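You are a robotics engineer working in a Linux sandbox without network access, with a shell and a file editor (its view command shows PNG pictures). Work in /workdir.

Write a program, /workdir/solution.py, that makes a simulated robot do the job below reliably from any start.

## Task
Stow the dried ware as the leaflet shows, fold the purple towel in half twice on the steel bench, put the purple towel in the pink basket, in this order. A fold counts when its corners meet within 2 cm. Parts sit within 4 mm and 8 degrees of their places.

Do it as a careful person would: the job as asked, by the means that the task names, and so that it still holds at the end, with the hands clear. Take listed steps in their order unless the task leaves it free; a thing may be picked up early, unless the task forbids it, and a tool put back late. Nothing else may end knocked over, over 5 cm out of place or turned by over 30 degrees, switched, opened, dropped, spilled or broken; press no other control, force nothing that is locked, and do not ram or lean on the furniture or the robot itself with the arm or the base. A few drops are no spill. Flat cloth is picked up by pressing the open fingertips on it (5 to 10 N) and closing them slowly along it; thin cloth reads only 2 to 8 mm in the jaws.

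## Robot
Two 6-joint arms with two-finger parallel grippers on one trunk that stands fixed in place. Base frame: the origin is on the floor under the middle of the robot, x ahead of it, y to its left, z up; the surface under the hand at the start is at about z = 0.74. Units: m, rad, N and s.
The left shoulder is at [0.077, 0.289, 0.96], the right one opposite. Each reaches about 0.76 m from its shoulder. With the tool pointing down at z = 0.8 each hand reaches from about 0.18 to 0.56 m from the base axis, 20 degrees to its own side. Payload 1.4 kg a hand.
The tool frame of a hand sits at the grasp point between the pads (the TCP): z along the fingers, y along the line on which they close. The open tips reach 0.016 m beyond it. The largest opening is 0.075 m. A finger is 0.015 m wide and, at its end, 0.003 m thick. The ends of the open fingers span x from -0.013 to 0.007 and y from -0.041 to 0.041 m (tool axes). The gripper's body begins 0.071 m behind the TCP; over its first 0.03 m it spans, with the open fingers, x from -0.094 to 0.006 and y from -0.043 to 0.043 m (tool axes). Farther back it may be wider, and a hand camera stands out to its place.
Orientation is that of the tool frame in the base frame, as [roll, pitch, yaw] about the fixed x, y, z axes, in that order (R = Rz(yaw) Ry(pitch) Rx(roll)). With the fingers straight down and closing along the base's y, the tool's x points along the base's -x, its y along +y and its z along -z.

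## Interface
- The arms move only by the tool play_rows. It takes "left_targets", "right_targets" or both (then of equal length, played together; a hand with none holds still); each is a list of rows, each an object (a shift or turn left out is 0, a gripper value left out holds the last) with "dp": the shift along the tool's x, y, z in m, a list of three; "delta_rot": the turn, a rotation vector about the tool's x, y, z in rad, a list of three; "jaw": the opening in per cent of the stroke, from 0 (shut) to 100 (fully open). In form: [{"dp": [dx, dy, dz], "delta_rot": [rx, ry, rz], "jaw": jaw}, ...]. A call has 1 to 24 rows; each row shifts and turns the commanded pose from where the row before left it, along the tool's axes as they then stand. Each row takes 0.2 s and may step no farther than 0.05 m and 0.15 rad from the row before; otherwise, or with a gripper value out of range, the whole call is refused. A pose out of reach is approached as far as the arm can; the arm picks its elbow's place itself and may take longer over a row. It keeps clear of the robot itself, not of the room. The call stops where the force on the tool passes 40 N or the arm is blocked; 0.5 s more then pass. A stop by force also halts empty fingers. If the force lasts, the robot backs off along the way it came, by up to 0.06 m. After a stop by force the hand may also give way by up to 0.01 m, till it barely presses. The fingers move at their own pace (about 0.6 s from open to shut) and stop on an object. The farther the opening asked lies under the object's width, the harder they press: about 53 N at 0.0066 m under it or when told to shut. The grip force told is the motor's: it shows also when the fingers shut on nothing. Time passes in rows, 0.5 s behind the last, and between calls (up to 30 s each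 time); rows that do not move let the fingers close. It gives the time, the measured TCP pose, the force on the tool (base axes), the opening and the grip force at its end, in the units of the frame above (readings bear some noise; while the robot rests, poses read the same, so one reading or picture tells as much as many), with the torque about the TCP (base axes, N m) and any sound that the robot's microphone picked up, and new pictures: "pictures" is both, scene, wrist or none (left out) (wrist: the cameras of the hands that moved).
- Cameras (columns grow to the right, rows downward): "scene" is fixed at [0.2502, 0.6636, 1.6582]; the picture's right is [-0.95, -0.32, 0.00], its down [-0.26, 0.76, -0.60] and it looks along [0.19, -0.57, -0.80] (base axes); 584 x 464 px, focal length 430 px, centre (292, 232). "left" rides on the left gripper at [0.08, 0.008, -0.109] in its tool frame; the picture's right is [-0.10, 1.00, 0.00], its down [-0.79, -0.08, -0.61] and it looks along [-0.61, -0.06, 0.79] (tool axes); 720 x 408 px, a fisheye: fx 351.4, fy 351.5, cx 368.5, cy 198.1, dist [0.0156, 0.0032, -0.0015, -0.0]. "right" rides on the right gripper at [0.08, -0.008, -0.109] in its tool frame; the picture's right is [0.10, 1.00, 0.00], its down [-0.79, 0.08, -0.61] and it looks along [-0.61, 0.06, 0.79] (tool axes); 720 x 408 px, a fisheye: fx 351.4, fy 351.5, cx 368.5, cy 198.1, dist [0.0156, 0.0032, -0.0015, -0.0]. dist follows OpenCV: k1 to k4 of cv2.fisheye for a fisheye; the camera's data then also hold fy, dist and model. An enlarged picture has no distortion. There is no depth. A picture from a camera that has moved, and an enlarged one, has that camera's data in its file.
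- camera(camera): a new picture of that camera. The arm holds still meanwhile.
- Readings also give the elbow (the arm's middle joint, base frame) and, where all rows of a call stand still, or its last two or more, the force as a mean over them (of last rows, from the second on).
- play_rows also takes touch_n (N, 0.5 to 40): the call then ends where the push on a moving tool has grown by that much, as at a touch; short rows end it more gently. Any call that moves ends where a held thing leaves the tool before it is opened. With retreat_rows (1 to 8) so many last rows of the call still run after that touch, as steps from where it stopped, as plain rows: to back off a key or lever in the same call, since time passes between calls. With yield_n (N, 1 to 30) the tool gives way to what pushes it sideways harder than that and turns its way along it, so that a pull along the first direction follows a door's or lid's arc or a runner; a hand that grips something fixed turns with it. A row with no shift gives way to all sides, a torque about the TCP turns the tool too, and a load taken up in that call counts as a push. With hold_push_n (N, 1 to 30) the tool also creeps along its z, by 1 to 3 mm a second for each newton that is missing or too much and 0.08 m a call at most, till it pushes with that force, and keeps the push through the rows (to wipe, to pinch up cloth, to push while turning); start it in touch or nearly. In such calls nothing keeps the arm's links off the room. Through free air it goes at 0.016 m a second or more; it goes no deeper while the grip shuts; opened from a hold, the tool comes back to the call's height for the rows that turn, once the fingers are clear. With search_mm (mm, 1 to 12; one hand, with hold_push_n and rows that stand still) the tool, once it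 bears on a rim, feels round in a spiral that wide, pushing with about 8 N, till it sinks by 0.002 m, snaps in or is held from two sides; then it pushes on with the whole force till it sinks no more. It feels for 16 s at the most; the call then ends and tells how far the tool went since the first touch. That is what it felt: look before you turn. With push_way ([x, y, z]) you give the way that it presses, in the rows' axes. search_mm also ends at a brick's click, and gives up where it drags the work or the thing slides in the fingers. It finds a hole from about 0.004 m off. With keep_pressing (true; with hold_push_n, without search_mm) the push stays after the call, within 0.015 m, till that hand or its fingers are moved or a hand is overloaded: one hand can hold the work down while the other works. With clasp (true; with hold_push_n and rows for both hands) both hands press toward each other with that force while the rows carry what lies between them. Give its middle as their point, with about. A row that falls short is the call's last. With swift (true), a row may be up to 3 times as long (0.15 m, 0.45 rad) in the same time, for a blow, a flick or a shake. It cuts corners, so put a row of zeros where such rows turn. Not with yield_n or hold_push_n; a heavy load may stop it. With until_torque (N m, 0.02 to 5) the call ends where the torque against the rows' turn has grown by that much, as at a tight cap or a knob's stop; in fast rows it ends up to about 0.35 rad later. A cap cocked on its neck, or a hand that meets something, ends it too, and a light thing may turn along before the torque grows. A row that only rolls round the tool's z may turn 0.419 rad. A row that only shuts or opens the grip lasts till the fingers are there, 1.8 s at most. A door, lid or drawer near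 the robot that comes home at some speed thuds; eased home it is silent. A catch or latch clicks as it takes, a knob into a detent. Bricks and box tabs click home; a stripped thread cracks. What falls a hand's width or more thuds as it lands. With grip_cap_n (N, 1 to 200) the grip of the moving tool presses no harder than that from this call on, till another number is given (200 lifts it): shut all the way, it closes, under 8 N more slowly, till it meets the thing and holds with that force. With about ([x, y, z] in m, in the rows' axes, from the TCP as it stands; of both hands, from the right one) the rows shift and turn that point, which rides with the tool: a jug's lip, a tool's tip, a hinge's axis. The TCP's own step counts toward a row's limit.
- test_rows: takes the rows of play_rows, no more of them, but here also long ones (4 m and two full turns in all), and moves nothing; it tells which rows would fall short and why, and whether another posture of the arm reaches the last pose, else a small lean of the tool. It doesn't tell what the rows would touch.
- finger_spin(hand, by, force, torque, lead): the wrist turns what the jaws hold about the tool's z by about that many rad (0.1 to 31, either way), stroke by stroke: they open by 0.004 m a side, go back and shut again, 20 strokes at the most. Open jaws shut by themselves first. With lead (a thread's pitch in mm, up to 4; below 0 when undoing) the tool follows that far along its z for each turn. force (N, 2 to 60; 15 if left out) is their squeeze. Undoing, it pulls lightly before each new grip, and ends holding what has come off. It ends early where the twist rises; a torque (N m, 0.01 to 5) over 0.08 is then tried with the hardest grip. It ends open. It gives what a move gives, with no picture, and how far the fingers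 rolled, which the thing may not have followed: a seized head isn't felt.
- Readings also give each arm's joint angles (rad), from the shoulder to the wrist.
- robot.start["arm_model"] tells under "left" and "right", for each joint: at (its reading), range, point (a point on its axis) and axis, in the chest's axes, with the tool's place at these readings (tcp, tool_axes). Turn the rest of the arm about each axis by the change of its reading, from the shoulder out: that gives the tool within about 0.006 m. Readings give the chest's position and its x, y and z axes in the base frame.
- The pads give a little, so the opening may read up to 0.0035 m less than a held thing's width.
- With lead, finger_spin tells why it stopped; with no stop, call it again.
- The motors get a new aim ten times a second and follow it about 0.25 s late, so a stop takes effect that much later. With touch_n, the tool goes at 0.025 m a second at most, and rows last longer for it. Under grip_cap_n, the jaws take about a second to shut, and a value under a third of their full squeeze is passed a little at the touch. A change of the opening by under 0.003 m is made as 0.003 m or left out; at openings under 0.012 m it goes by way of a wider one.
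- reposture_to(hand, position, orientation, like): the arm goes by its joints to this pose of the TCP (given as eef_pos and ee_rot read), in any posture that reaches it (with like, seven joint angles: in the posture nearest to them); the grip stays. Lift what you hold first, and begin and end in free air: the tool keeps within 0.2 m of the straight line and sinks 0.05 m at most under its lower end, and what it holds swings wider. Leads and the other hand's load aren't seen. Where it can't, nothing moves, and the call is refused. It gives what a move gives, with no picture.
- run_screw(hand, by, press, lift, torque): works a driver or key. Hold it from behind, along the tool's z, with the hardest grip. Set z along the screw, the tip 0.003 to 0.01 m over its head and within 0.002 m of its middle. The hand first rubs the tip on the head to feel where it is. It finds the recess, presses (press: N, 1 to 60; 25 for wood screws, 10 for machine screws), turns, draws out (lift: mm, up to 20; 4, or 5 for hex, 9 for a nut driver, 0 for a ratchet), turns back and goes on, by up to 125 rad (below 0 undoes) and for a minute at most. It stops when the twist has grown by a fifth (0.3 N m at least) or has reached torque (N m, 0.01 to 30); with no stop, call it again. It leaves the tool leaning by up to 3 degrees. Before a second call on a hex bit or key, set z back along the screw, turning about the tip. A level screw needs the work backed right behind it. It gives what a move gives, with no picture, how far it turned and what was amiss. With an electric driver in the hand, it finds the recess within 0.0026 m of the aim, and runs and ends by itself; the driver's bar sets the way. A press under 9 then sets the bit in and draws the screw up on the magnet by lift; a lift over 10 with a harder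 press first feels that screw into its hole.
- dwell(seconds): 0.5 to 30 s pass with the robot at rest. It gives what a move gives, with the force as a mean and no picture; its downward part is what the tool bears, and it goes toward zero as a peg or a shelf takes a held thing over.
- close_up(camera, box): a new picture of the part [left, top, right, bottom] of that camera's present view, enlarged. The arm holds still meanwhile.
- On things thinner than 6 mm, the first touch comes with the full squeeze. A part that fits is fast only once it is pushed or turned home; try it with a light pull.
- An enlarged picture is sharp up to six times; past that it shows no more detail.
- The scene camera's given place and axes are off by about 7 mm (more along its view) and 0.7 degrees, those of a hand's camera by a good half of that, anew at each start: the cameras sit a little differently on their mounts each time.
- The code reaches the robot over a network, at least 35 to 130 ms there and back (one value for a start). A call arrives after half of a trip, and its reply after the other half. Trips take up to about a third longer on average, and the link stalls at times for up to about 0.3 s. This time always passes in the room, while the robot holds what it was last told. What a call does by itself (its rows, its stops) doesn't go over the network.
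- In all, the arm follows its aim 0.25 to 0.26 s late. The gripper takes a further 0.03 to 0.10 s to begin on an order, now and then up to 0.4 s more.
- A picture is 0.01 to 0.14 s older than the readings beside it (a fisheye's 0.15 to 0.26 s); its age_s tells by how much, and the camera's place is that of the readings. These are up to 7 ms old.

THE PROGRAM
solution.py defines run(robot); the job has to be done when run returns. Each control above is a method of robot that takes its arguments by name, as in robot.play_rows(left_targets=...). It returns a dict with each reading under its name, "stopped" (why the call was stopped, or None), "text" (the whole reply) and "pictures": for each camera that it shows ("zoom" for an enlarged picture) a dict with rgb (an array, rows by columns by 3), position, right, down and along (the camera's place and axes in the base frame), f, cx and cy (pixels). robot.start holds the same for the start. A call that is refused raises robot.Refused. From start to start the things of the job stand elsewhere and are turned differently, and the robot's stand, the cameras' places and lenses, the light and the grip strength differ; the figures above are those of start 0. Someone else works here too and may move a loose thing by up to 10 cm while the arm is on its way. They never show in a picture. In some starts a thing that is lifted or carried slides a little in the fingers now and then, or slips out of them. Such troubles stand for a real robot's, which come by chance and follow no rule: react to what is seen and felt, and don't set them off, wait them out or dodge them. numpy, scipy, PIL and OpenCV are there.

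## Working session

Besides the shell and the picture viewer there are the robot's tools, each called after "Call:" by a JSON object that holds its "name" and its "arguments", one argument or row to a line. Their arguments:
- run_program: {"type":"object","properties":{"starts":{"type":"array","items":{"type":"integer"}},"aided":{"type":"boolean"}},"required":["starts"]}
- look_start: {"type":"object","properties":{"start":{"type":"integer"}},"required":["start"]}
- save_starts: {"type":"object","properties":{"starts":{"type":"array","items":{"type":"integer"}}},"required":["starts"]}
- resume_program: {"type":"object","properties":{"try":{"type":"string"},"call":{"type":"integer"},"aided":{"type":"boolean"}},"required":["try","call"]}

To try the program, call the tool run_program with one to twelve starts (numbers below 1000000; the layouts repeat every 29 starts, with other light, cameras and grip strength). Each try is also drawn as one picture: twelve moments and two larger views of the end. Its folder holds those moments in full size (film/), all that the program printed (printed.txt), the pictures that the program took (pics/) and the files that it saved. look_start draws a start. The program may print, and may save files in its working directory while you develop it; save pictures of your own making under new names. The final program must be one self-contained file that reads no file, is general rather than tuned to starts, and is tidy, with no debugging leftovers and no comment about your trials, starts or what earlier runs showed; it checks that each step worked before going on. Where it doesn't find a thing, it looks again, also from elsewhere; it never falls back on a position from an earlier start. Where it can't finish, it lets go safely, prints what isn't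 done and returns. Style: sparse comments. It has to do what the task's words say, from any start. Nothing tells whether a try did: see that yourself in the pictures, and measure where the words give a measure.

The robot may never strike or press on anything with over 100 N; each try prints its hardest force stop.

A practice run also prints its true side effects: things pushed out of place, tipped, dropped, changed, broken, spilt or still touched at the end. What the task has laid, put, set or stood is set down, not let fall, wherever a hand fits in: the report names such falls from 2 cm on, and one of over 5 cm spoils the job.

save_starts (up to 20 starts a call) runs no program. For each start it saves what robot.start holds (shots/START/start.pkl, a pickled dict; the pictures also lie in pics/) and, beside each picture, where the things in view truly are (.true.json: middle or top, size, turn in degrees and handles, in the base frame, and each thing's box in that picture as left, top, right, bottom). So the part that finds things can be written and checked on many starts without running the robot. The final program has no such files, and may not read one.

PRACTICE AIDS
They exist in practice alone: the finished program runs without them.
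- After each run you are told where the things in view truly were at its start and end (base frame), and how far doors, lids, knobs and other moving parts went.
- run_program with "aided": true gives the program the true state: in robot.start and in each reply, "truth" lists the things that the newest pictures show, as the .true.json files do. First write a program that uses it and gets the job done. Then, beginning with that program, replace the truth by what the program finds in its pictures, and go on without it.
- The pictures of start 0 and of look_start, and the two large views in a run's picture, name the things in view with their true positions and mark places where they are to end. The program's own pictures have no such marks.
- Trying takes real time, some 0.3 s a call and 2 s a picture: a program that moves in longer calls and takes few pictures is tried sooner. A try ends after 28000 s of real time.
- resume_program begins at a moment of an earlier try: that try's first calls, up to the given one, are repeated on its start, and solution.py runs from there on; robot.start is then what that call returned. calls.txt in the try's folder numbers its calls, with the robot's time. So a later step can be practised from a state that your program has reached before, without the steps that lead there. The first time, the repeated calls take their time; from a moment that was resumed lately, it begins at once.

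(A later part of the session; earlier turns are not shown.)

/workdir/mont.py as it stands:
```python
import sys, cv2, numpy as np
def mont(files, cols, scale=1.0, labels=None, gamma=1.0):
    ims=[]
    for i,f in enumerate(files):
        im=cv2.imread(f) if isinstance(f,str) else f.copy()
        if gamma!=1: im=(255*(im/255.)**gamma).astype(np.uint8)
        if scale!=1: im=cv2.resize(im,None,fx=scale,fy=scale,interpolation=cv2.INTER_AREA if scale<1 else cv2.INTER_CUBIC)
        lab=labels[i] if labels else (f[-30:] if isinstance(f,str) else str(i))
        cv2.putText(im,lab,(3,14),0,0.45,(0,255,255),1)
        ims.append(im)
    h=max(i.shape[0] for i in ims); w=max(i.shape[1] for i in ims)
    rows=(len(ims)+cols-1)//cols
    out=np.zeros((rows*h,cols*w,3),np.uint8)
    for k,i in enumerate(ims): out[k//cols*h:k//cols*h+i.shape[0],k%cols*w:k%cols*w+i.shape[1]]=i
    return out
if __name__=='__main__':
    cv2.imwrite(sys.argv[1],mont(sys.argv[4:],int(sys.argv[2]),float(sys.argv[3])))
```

Call:
{"name": "run_program", "arguments": {
  "starts": [0,1,2,4,6,9],
  "aided": true
}}

```text
start 0: the program ran to its end; ended at 719 s after 453 calls; force stops 0; side effects: none; picture: runs/058_start0/film.png
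truly, at the start (base frame, m): ware stand middle [0.595, -0.131, 0.881], turned -90.0 degrees; large nesting basin middle [0.422, -0.582, 0.773], turned -90.0 degrees; small nesting basin middle [0.265, -0.445, 0.77], turned -90.0 degrees; blue-rimmed rice bowl middle [0.35, 0.26, 0.771], turned -90.0 degrees; blue-rimmed rice bowl middle [0.239, 0.361, 0.771], turned -90.0 degrees; blue-rimmed rice bowl middle [0.239, 0.159, 0.771], turned -90.0 degrees; blue-rimmed rice bowl middle [0.461, 0.361, 0.771], turned -90.0 degrees; blue-rimmed rice bowl middle [0.461, 0.159, 0.771], turned -90.0 degrees; blue-rimmed rice bowl middle [0.24, -0.618, 0.771], turned -90.0 degrees; short ladle middle [0.579, -0.52, 0.753], turned -90.0 degrees; short ladle middle [0.635, -0.56, 0.753], turned 90.0 degrees; short ladle middle [0.691, -0.52, 0.753], turned -90.0 degrees; purple towel middle [0.312, -0.138, 0.755], its own corners [[0.365, -0.178, 0.741], [0.337, -0.082, 0.741], [0.228, -0.046, 0.742], [0.27, -0.294, 0.745]], 45% lying open; steel bench top [0.57, -0.33, 0.74], turned -90.0 degrees; ware basket top [0.621, 0.234, 0.744], turned -90.0 degrees; blue draining tray middle [0.35, -0.52, 0.745], turned -90.0 degrees
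truly, at the end (base frame, m): ware stand middle [0.595, -0.13, 0.881], turned -90.0 degrees; large nesting basin middle [0.594, -0.006, 0.777], turned 23.0 degrees; small nesting basin middle [0.596, -0.006, 0.778], turned 46.0 degrees; blue-rimmed rice bowl middle [0.595, -0.005, 0.794], turned 158.0 degrees; blue-rimmed rice bowl middle [0.595, -0.005, 0.825], turned 135.0 degrees; blue-rimmed rice bowl middle [0.595, -0.005, 0.814], turned 49.0 degrees; blue-rimmed rice bowl middle [0.595, -0.005, 0.803], turned -135.0 degrees; blue-rimmed rice bowl middle [0.595, -0.005, 0.783], turned -18.0 degrees; blue-rimmed rice bowl middle [0.595, -0.006, 0.836], turned 92.0 degrees; short ladle middle [0.635, -0.143, 0.895], turned 1.0 degrees; short ladle middle [0.633, -0.224, 0.895], turned -1.0 degrees; short ladle middle [0.635, -0.304, 0.895], turned 1.0 degrees; purple towel middle [0.312, -0.138, 0.755], its own corners [[0.365, -0.178, 0.741], [0.337, -0.082, 0.741], [0.228, -0.046, 0.742], [0.27, -0.294, 0.745]], 45% lying open; steel bench top [0.57, -0.33, 0.74], turned -90.0 degrees; ware basket top [0.621, 0.234, 0.744], turned -90.0 degrees; blue draining tray middle [0.35, 0.26, 0.745], turned -90.0 degrees

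start 1: the program ran to its end; ended at 703 s after 450 calls; force stops 0; side effects: none; picture: runs/058_start1/film.png
truly, at the start (base frame, m): ware stand middle [0.645, -0.081, 0.881], turned -90.0 degrees; large nesting basin middle [0.472, -0.532, 0.773], turned -90.0 degrees; small nesting basin middle [0.315, -0.395, 0.77], turned -90.0 degrees; blue-rimmed rice bowl middle [0.4, 0.31, 0.771], turned -90.0 degrees; blue-rimmed rice bowl middle [0.289, 0.411, 0.771], turned -90.0 degrees; blue-rimmed rice bowl middle [0.289, 0.209, 0.771], turned -90.0 degrees; blue-rimmed rice bowl middle [0.511, 0.411, 0.771], turned -90.0 degrees; blue-rimmed rice bowl middle [0.511, 0.209, 0.771], turned -90.0 degrees; blue-rimmed rice bowl middle [0.29, -0.568, 0.771], turned -90.0 degrees; short ladle middle [0.629, -0.47, 0.753], turned -90.0 degrees; short ladle middle [0.685, -0.51, 0.753], turned 90.0 degrees; short ladle middle [0.741, -0.47, 0.753], turned -90.0 degrees; purple towel middle [0.362, -0.088, 0.755], its own corners [[0.415, -0.128, 0.741], [0.387, -0.032, 0.741], [0.278, 0.004, 0.742], [0.32, -0.244, 0.745]], 45% lying open; steel bench top [0.62, -0.28, 0.74], turned -90.0 degrees; ware basket top [0.685, 0.272, 0.744], turned -93.0 degrees; blue draining tray middle [0.4, -0.47, 0.745], turned -90.0 degrees
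truly, at the end (base frame, m): ware stand middle [0.645, -0.08, 0.881], turned -90.0 degrees; large nesting basin middle [0.645, 0.044, 0.777], turned 4.0 degrees; small nesting basin middle [0.645, 0.043, 0.778], turned 51.0 degrees; blue-rimmed rice bowl middle [0.646, 0.045, 0.792], turned 158.0 degrees; blue-rimmed rice bowl middle [0.646, 0.045, 0.821], turned 155.0 degrees; blue-rimmed rice bowl middle [0.646, 0.045, 0.812], turned 42.0 degrees; blue-rimmed rice bowl middle [0.646, 0.045, 0.801], turned -135.0 degrees; blue-rimmed rice bowl middle [0.646, 0.045, 0.782], turned -22.0 degrees; blue-rimmed rice bowl middle [0.646, 0.045, 0.831], turned 87.0 degrees; short ladle middle [0.69, -0.093, 0.895], turned 4.0 degrees; short ladle middle [0.685, -0.173, 0.895], turned 3.0 degrees; short ladle middle [0.685, -0.253, 0.895], turned 6.0 degrees; purple towel middle [0.362, -0.088, 0.755], its own corners [[0.415, -0.128, 0.741], [0.387, -0.032, 0.741], [0.278, 0.004, 0.742], [0.32, -0.244, 0.745]], 45% lying open; steel bench top [0.62, -0.28, 0.74], turned -90.0 degrees; ware basket top [0.685, 0.272, 0.744], turned -93.0 degrees; blue draining tray middle [0.4, 0.31, 0.745], turned -90.0 degrees

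start 2: the program ran to its end; ended at 662 s after 428 calls; force stops 0; side effects: none; picture: runs/058_start2/film.png
truly, at the start (base frame, m): ware stand middle [0.595, -0.08, 0.881], turned -90.0 degrees; large nesting basin middle [0.422, -0.532, 0.773], turned -90.0 degrees; small nesting basin middle [0.265, -0.395, 0.77], turned -90.0 degrees; blue-rimmed rice bowl middle [0.35, 0.31, 0.771], turned -90.0 degrees; blue-rimmed rice bowl middle [0.239, 0.411, 0.771], turned -90.0 degrees; blue-rimmed rice bowl middle [0.239, 0.209, 0.771], turned -90.0 degrees; blue-rimmed rice bowl middle [0.461, 0.411, 0.771], turned -90.0 degrees; blue-rimmed rice bowl middle [0.461, 0.209, 0.771], turned -90.0 degrees; blue-rimmed rice bowl middle [0.24, -0.568, 0.771], turned -90.0 degrees; short ladle middle [0.593, -0.46, 0.753], turned -91.0 degrees; short ladle middle [0.649, -0.502, 0.753], turned 89.0 degrees; short ladle middle [0.705, -0.462, 0.753], turned -91.0 degrees; purple towel middle [0.312, -0.087, 0.755], its own corners [[0.365, -0.127, 0.741], [0.337, -0.032, 0.741], [0.228, 0.004, 0.742], [0.27, -0.244, 0.745]], 45% lying open; steel bench top [0.57, -0.28, 0.74], turned -90.0 degrees; ware basket top [0.621, 0.284, 0.744], turned -90.0 degrees; blue draining tray middle [0.35, -0.47, 0.745], turned -90.0 degrees
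truly, at the end (base frame, m): ware stand middle [0.595, -0.08, 0.881], turned -90.0 degrees; large nesting basin middle [0.594, 0.044, 0.777], turned 22.0 degrees; small nesting basin middle [0.594, 0.044, 0.778], turned 23.0 degrees; blue-rimmed rice bowl middle [0.596, 0.045, 0.792], turned 179.0 degrees; blue-rimmed rice bowl middle [0.596, 0.044, 0.82], turned 133.0 degrees; blue-rimmed rice bowl middle [0.596, 0.044, 0.811], turned 21.0 degrees; blue-rimmed rice bowl middle [0.596, 0.044, 0.801], turned -136.0 degrees; blue-rimmed rice bowl middle [0.596, 0.045, 0.782], turned -46.0 degrees; blue-rimmed rice bowl middle [0.596, 0.044, 0.83], turned -47.0 degrees; short ladle middle [0.636, -0.092, 0.895], turned 2.0 degrees; short ladle middle [0.635, -0.173, 0.895], turned 0.0 degrees; short ladle middle [0.635, -0.252, 0.895], turned 7.0 degrees; purple towel middle [0.312, -0.087, 0.755], its own corners [[0.365, -0.127, 0.741], [0.337, -0.032, 0.741], [0.228, 0.004, 0.742], [0.27, -0.244, 0.745]], 45% lying open; steel bench top [0.57, -0.28, 0.74], turned -90.0 degrees; ware basket top [0.621, 0.284, 0.744], turned -90.0 degrees; blue draining tray middle [0.35, 0.31, 0.745], turned -90.0 degrees

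start 4: the program ran to its end; ended at 674 s after 419 calls; force stops 0; side effects: none; picture: runs/058_start4/film.png
truly, at the start (base frame, m): ware stand middle [0.595, -0.181, 0.881], turned -90.0 degrees; large nesting basin middle [0.422, -0.632, 0.773], turned -90.0 degrees; small nesting basin middle [0.265, -0.495, 0.77], turned -90.0 degrees; blue-rimmed rice bowl middle [0.35, 0.21, 0.771], turned -90.0 degrees; blue-rimmed rice bowl middle [0.239, 0.311, 0.771], turned -90.0 degrees; blue-rimmed rice bowl middle [0.239, 0.109, 0.771], turned -90.0 degrees; blue-rimmed rice bowl middle [0.461, 0.311, 0.771], turned -90.0 degrees; blue-rimmed rice bowl middle [0.461, 0.109, 0.771], turned -90.0 degrees; blue-rimmed rice bowl middle [0.24, -0.668, 0.771], turned -90.0 degrees; short ladle middle [0.579, -0.57, 0.753], turned -90.0 degrees; short ladle middle [0.635, -0.61, 0.753], turned 90.0 degrees; short ladle middle [0.691, -0.57, 0.753], turned -90.0 degrees; purple towel middle [0.312, -0.188, 0.755], its own corners [[0.365, -0.228, 0.741], [0.337, -0.132, 0.741], [0.228, -0.096, 0.742], [0.27, -0.344, 0.745]], 45% lying open; steel bench top [0.57, -0.38, 0.74], turned -90.0 degrees; ware basket top [0.642, 0.174, 0.744], turned -92.0 degrees; blue draining tray middle [0.35, -0.57, 0.745], turned -90.0 degrees
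truly, at the end (base frame, m): ware stand middle [0.595, -0.18, 0.881], turned -90.0 degrees; large nesting basin middle [0.594, -0.056, 0.777], turned 0.0 degrees; small nesting basin middle [0.594, -0.057, 0.778], turned 22.0 degrees; blue-rimmed rice bowl middle [0.594, -0.057, 0.792], turned 156.0 degrees; blue-rimmed rice bowl middle [0.594, -0.057, 0.82], turned 88.0 degrees; blue-rimmed rice bowl middle [0.594, -0.057, 0.811], turned 43.0 degrees; blue-rimmed rice bowl middle [0.594, -0.057, 0.801], turned -159.0 degrees; blue-rimmed rice bowl middle [0.594, -0.057, 0.782], turned -24.0 degrees; blue-rimmed rice bowl middle [0.594, -0.058, 0.832], turned 70.0 degrees; short ladle middle [0.635, -0.193, 0.895], turned 0.0 degrees; short ladle middle [0.636, -0.273, 0.895], turned 4.0 degrees; short ladle middle [0.633, -0.354, 0.895], turned 1.0 degrees; purple towel middle [0.312, -0.188, 0.755], its own corners [[0.365, -0.228, 0.741], [0.337, -0.132, 0.741], [0.228, -0.096, 0.742], [0.27, -0.344, 0.745]], 45% lying open; steel bench top [0.57, -0.38, 0.74], turned -90.0 degrees; ware basket top [0.642, 0.174, 0.744], turned -92.0 degrees; blue draining tray middle [0.35, 0.21, 0.745], turned -90.0 degrees

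start 6: the program ran to its end; ended at 768 s after 487 calls; force stops 0; side effects: none; picture: runs/058_start6/film.png
truly, at the start (base frame, m): ware stand middle [0.645, -0.031, 0.881], turned -90.0 degrees; large nesting basin middle [0.472, -0.482, 0.773], turned -90.0 degrees; small nesting basin middle [0.315, -0.345, 0.77], turned -90.0 degrees; blue-rimmed rice bowl middle [0.4, 0.36, 0.771], turned -90.0 degrees; blue-rimmed rice bowl middle [0.289, 0.461, 0.771], turned -90.0 degrees; blue-rimmed rice bowl middle [0.289, 0.259, 0.771], turned -90.0 degrees; blue-rimmed rice bowl middle [0.511, 0.461, 0.771], turned -90.0 degrees; blue-rimmed rice bowl middle [0.511, 0.259, 0.771], turned -90.0 degrees; blue-rimmed rice bowl middle [0.29, -0.518, 0.771], turned -90.0 degrees; short ladle middle [0.648, -0.424, 0.753], turned -87.0 degrees; short ladle middle [0.706, -0.461, 0.753], turned 93.0 degrees; short ladle middle [0.76, -0.417, 0.753], turned -87.0 degrees; purple towel middle [0.362, -0.038, 0.755], its own corners [[0.415, -0.078, 0.741], [0.387, 0.018, 0.741], [0.278, 0.054, 0.742], [0.32, -0.194, 0.745]], 45% lying open; steel bench top [0.62, -0.23, 0.74], turned -90.0 degrees; ware basket top [0.689, 0.322, 0.744], turned -91.0 degrees; blue draining tray middle [0.4, 0.36, 0.745], turned -90.0 degrees
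truly, at the end (base frame, m): ware stand middle [0.645, -0.03, 0.881], turned -90.0 degrees; large nesting basin middle [0.645, 0.094, 0.777], turned 18.0 degrees; small nesting basin middle [0.646, 0.095, 0.778], turned 47.0 degrees; blue-rimmed rice bowl middle [0.646, 0.093, 0.793], turned -93.0 degrees; blue-rimmed rice bowl middle [0.646, 0.093, 0.822], turned 156.0 degrees; blue-rimmed rice bowl middle [0.646, 0.093, 0.813], turned 43.0 degrees; blue-rimmed rice bowl middle [0.646, 0.093, 0.803], turned -139.0 degrees; blue-rimmed rice bowl middle [0.646, 0.093, 0.783], turned -51.0 degrees; blue-rimmed rice bowl middle [0.646, 0.093, 0.832], turned 65.0 degrees; short ladle middle [0.688, -0.043, 0.895], turned 2.0 degrees; short ladle middle [0.685, -0.203, 0.895], turned 2.0 degrees; short ladle middle [0.686, -0.123, 0.895], turned 6.0 degrees; purple towel middle [0.362, -0.038, 0.755], its own corners [[0.415, -0.078, 0.741], [0.387, 0.018, 0.741], [0.278, 0.054, 0.742], [0.32, -0.194, 0.745]], 45% lying open; steel bench top [0.62, -0.23, 0.74], turned -90.0 degrees; ware basket top [0.689, 0.322, 0.744], turned -91.0 degrees; blue draining tray middle [0.4, 0.36, 0.745], turned -90.0 degrees

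start 9: the program ran to its end; ended at 757 s after 478 calls; force stops 0; side effects: none; picture: runs/058_start9/film.png
truly, at the start (base frame, m): ware stand middle [0.645, -0.13, 0.881], turned -90.0 degrees; large nesting basin middle [0.472, -0.582, 0.773], turned -90.0 degrees; small nesting basin middle [0.315, -0.445, 0.77], turned -90.0 degrees; blue-rimmed rice bowl middle [0.4, 0.26, 0.771], turned -90.0 degrees; blue-rimmed rice bowl middle [0.289, 0.361, 0.771], turned -90.0 degrees; blue-rimmed rice bowl middle [0.289, 0.159, 0.771], turned -90.0 degrees; blue-rimmed rice bowl middle [0.511, 0.361, 0.771], turned -90.0 degrees; blue-rimmed rice bowl middle [0.511, 0.159, 0.771], turned -90.0 degrees; blue-rimmed rice bowl middle [0.29, -0.618, 0.771], turned -90.0 degrees; short ladle middle [0.629, -0.519, 0.753], turned -90.0 degrees; short ladle middle [0.685, -0.56, 0.753], turned 90.0 degrees; short ladle middle [0.741, -0.519, 0.753], turned -90.0 degrees; purple towel middle [0.362, -0.137, 0.755], its own corners [[0.415, -0.177, 0.741], [0.387, -0.081, 0.741], [0.278, -0.046, 0.742], [0.32, -0.294, 0.745]], 45% lying open; steel bench top [0.62, -0.33, 0.74], turned -90.0 degrees; ware basket top [0.671, 0.234, 0.744], turned -90.0 degrees; blue draining tray middle [0.4, 0.26, 0.745], turned -90.0 degrees
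truly, at the end (base frame, m): ware stand middle [0.645, -0.13, 0.881], turned -90.0 degrees; large nesting basin middle [0.645, -0.006, 0.777], turned 1.0 degrees; small nesting basin middle [0.644, -0.006, 0.778], turned 24.0 degrees; blue-rimmed rice bowl middle [0.645, -0.007, 0.792], turned -114.0 degrees; blue-rimmed rice bowl middle [0.645, -0.007, 0.811], turned 157.0 degrees; blue-rimmed rice bowl middle [0.645, -0.007, 0.801], turned 44.0 degrees; blue-rimmed rice bowl middle [0.645, -0.007, 0.83], turned -135.0 degrees; blue-rimmed rice bowl middle [0.645, -0.007, 0.782], turned -24.0 degrees; blue-rimmed rice bowl middle [0.645, -0.007, 0.821], turned 0.0 degrees; short ladle middle [0.685, -0.142, 0.895], turned 2.0 degrees; short ladle middle [0.685, -0.222, 0.895], turned 2.0 degrees; short ladle middle [0.682, -0.302, 0.896], turned 2.0 degrees; purple towel middle [0.362, -0.137, 0.755], its own corners [[0.415, -0.177, 0.741], [0.387, -0.081, 0.741], [0.278, -0.046, 0.742], [0.32, -0.294, 0.745]], 45% lying open; steel bench top [0.62, -0.33, 0.74], turned -90.0 degrees; ware basket top [0.671, 0.234, 0.744], turned -90.0 degrees; blue draining tray middle [0.4, 0.26, 0.745], turned -90.0 degrees
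```

```bash
cd /workdir && for d in runs/058_*; do echo == $d; grep -E "END|checkpoint|AGAIN|wall" $d/log.txt | cut -c1-420; done
```

```text
== runs/058_start0
END1 L(-2 -1 8|0,0) S(1 -1 12|0,1) B(0 0 17|0,4) B(0 0 28|0,0) B(0 0 37|0,0) B(0 0 47|1,5) B(0 0 58|1,0) B(0 -1 69|1,2) 424.6 591.4566466808319
END2 (40 -138 155|1,73) (38 -219 155|-1,73) (40 -299 155|1,72) 710.2 1000.3891661167145
checkpoint room 450
END3 [(array([-243.8,  266.5,   -0.1]), -0.1), (array([-246.6, -512.8,    0.4]), -0.1)] [(array([-245. ,  266.8,    5. ]), -90.0, [0.32, 0.34, 0.011]), (array([-245. , -513.2,    5. ]), -90.0, [0.32, 0.34, 0.011]), (array([  40. , -533.2,    5. ]), -90.0, [0.32, 0.2, 0.011])]
wall 1009.9955208301544 cpu 84.199912329
== runs/058_start1
END1 L(0 -1 8|0,4) S(0 -2 12|0,6) B(1 0 16|0,0) B(1 0 26|0,0) B(1 0 35|0,0) B(1 0 46|0,-3) B(1 0 55|0,-4) B(1 0 64|0,-3) 390.4 554.0950157642365
END2 (45 -138 155|4,73) (40 -218 155|3,73) (40 -298 155|6,73) 694.7 1012.9432566165924
checkpoint room 447
END3 [(array([-244.9,  265.1,   -0. ]), 0.2), (array([-242.9, -514.3,   -0. ]), 0.2)] [(array([-245. ,  266.8,    5. ]), -90.0, [0.32, 0.34, 0.011]), (array([-245. , -513.2,    5. ]), -90.0, [0.32, 0.34, 0.011]), (array([  40. , -533.2,    5. ]), -90.0, [0.32, 0.2, 0.011])]
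wall 1022.0574135780334 cpu 83.901338161
== runs/058_start2
END1 L(-1 -1 8|0,-0) S(-1 -1 12|0,0) B(1 0 16|0,-1) B(1 0 26|0,-1) B(1 -1 35|0,-1) B(1 -1 45|0,-2) B(1 -1 53|0,-2) B(1 -1 63|0,-2) 401.3 551.2922403812408
END2 (41 -137 155|2,73) (40 -218 155|0,73) (40 -297 155|7,72) 653.4 907.2726573944092
checkpoint room 425
END3 [(array([-244.8,  265.5,   -0. ]), 0.1), (array([-242.7, -514.5,    0. ]), 0.2)] [(array([-245. ,  265.8,    5. ]), -90.0, [0.32, 0.34, 0.011]), (array([-245. , -514.2,    5. ]), -90.0, [0.32, 0.34, 0.011]), (array([  54. , -526.2,    5. ]), -91.0, [0.32, 0.2, 0.011])]
wall 915.1883347034454 cpu 80.831142913
== runs/058_start4
END1 L(-1 -1 8|0,0) S(-1 -2 12|0,-0) B(-1 -2 16|0,-2) B(-1 -2 26|0,-2) B(-1 -2 35|0,-2) B(-1 -2 45|0,-2) B(-1 -2 53|0,-2) B(-1 -3 65|1,2) 382.8 551.0379154682159
END2 (40 -138 155|0,73) (41 -218 155|4,73) (38 -299 155|1,73) 665.1 959.4820566177368
checkpoint room 418
END3 [(array([-246.1,  264. ,    0.2]), 0.4), (array([-241.3, -515.2,    0.4]), 0.4)] [(array([-245. ,  266.8,    5. ]), -90.0, [0.32, 0.34, 0.011]), (array([-245. , -513.2,    5. ]), -90.0, [0.32, 0.34, 0.011]), (array([  40. , -533.2,    5. ]), -90.0, [0.32, 0.2, 0.011])]
END out of reach 
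wall 966.4147474765778 cpu 83.535309548
== runs/058_start6
   AGAIN it is not in the hand
END1 L(0 -1 8|0,-4) S(0 0 12|0,2) B(1 -2 17|0,-6) B(1 -2 27|0,-3) B(1 -2 37|0,-4) B(1 -2 46|0,-1) B(1 -2 55|0,-2) B(1 -2 65|0,-2) 474.5 654.7399730682373
END2 (43 -138 155|2,73) (40 -298 155|2,73) (41 -218 155|6,73) 760.2 1060.6660981178284
checkpoint room 484
END3 [(array([-244. ,  265.3,    0.2]), 0.0), (array([-244.3, -514.1,   -0. ]), 0.0)] [(array([-245. , -513.2,    5. ]), -90.0, [0.32, 0.34, 0.011]), (array([-245. ,  266.8,    5. ]), -90.0, [0.32, 0.34, 0.011]), (array([  60. , -534.2,    5. ]), -87.0, [0.32, 0.2, 0.011])]
wall 1068.2751190662384 cpu 91.063930626
== runs/058_start9
   AGAIN the left hand cannot reach [0.464 0.204 0.887]
END1 L(0 -1 8|0,1) S(-1 -1 12|0,2) B(0 -2 16|0,-2) B(0 -2 26|0,-2) B(0 -2 35|0,-1) B(0 -2 45|0,-0) B(0 -2 54|0,0) B(0 -2 63|0,0) 456.6 636.6827168464661
END2 (40 -137 155|2,73) (40 -217 155|2,73) (37 -297 156|2,73) 748.0 1031.6562640666962
checkpoint room 475
END3 [(array([-244.2,  266. ,   -0. ]), 0.1), (array([-243.9, -514.3,    0.2]), 0.0)] [(array([-245. ,  265.8,    5. ]), -90.0, [0.32, 0.34, 0.011]), (array([-245. , -514.2,    5. ]), -90.0, [0.32, 0.34, 0.011]), (array([  40. , -534.2,    5. ]), -90.0, [0.32, 0.2, 0.011])]
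wall 1039.0983397960663 cpu 89.256756089
```

```bash
cd /workdir; python3 mont.py v/a.png 3 .5 $(for s in 0 1 2; do ls runs/058_start$s/pics/*zoom.png | tail -1; done); sed -n 1,34p src/c_sight.py; sed -n 63,110p src/c_sight.py; tail -4 runs/058_start4/calls.txt | cut -c1-200
```

```text
# How red, green and blue change from the inside of an edge to its outside.
ANY, BRIGHTER, DARKER = vec(0, 0, 0), vec(0.33, 0.33, 0.33), vec(-0.33, -0.33, -0.33)
INTO_BLUE, OUT_OF_BLUE = vec(-1.3, 0, 0.8), vec(1.3, 0, -0.8)


def wire(points, sense=ANY, tube=0.0):
    """Outline rows (point, tangent, sense, tube radius) along a chain of points, the inside to its left."""
    a, b = np.asarray(points[:-1], float), np.asarray(points[1:], float)
    return np.c_[(a + b) / 2, unit(b - a), np.tile(np.r_[sense, tube], (len(a), 1))]


def line(a, b, sense=ANY, tube=0.0, step=0.012):
    return wire(np.linspace(a, b, max(1, round(np.linalg.norm(np.subtract(b, a)) / step)) + 1), sense, tube)


def rod(a, b, tube, step=0.012):
    return np.r_[line(a, b, ANY, tube, step), line(b, a, ANY, tube, step)]


def circle(radius, z, sense=ANY, tube=0.0, count=48):
    a = np.linspace(0, 2 * np.pi, count + 1)
    r = radius / np.cos(np.pi / count)
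    return wire(np.c_[r * np.cos(a), r * np.sin(a), np.full(len(a), z)], sense, tube)


def oblong(length, width, z, corner, sense=ANY, tube=0.0, step=0.015):
    x, y = length / 2, width / 2
    ends = [((x, corner - y), (x, y - corner)), ((x - corner, y), (corner - x, y)),
            ((-x, y - corner), (-x, corner - y)), ((corner - x, -y), (x - corner, -y))]
    return np.concatenate([line(at(a, z), at(b, z), sense, tube, step) for a, b in ends])


                    flange[::2], circle(floor, 0.0014, DARKER)]
    detail = np.r_[circle(radius, height, ANY, -0.0012), circle(radius, height, ANY, 0.0012), flange, circle(floor, 0.0014),
                   circle(1.113 * floor, 0.0052)[::2], circle(0.44 * floor, 0.0014)[::2], circle(0.531 * floor, 0.0014)[::2]]
    return Kind(name, outline, TRAY_FLOOR, ((radius + 0.001, height + 0.001), (0.75 * radius, height / 2), (floor, 0)), detail)


def moved(rows, p, R):
    return np.c_[p + rows[:, :3] @ R.T, rows[:, 3:6] @ R.T, rows[:, 6:]]


def cup_outline(count):
    return moved(circle(CUP_RADIUS, 0, count=count), CUP_AT, CUP_AXES)


def ladle_outline(step):
    corners = np.r_[HANDLE * (1, -1, 1), HANDLE[::-1]]
    a = np.linspace(0, 2 * np.pi, round(0.08 / step) + 1)
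    handle = [line(p, q, step=step) for p, q in zip(corners[:-1], corners[1:])]
    handle.append(wire(np.c_[0.008 * np.cos(a), 0.0046 * np.sin(a), 0 * a]))
    return np.r_[moved(np.concatenate(handle), HOLE, HANDLE_AXES), cup_outline(round(0.3 / step))]


TRAY_FLOOR = BENCH + 0.004
BOWL = Kind("bowl", circle(0.0582, 0.0525, INTO_BLUE), TRAY_FLOOR, ((0.061, 0.053), (0.053, 0.03), (0.036, 0.008)),
            circle(0.0593, 0.0525, INTO_BLUE, -0.001, 96))
SMALL_BASIN = basin("small basin", 0.0777, 0.0493, 0.0439)
LARGE_BASIN = basin("large basin", 0.0916, 0.0546, 0.0513)
RING = Kind("ring", np.r_[circle(0.0572, 0.0075, DARKER), circle(0.0615, 0.0085, BRIGHTER)])
# The stand's axes have their origin in the ring.
POSTS = [(vec(0.075, y, 0.01), vec(0.075, y, 0.26)) for y in (-0.102, -0.337)]
RAIL = vec(0.075, -0.116, 0.275), vec(0.075, -0.323, 0.275)
PEGS = [(vec(0.075, y, 0.275), vec(0.019, y, 0.281)) for y in (-0.137, -0.217, -0.297)]
STAND = Kind("stand", np.concatenate([RING.outline, *[rod(a, b, 0.005, 0.018) for a, b in (*POSTS, RAIL)],
                                      *[rod(0.8 * a + 0.2 * b, b, 0.002, 0.007) for a, b in PEGS],
                                      line((-0.0988, 0.09, 0.003), (-0.0988, -0.34, 0.003), BRIGHTER, step=0.015)]))
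# A ladle's axes are those in which it lies, with the origin under its cup and x toward its hole.
CUP_AT, CUP_AXES, CUP_RADIUS = vec(0, 0, 0.0232), about((0, 1, 0), 20.5), 0.0361
HOLE, HANDLE_AXES = vec(0.2063, 0, 0.003), about((0, 1, 0), 2.7)
HANDLE = np.array([[-168, 80, 0], [-158, 50, 0], [-95, 51, 0], [-70, 65, 0], [-45, 86, 0], [-25, 99, 0], [-8, 104, 0],
                   [8, 101, 0], [12.3, 75, 0], [14.1, 25, 0]]) * (1e-3, 1e-4, 0)
CUP = Kind("cup", cup_outline(32))
LADLE = Kind("ladle", ladle_outline(0.012), TRAY_FLOOR, detail=ladle_outline(0.004), size=(0.037, 0.036))
TRAY = Kind("tray", oblong(0.33, 0.31, 0.006, 0.02, OUT_OF_BLUE, 0.005))
ON_BENCH, ROUND = vec(0.1, 0.1, 0.0005, 1e-5, 1e-5, 0.3), vec(0.1, 0.1, 0.0005, 1e-5, 1e-5, 1e-5)
LOOSE = vec(0.1, 0.1, 0.02, 0.06, 0.06, 1e-5)


class Thing:
416 665.6 s camera
417 669.6 s play_rows
418 670.7 s dwell
419 673.7 s play_rows
```

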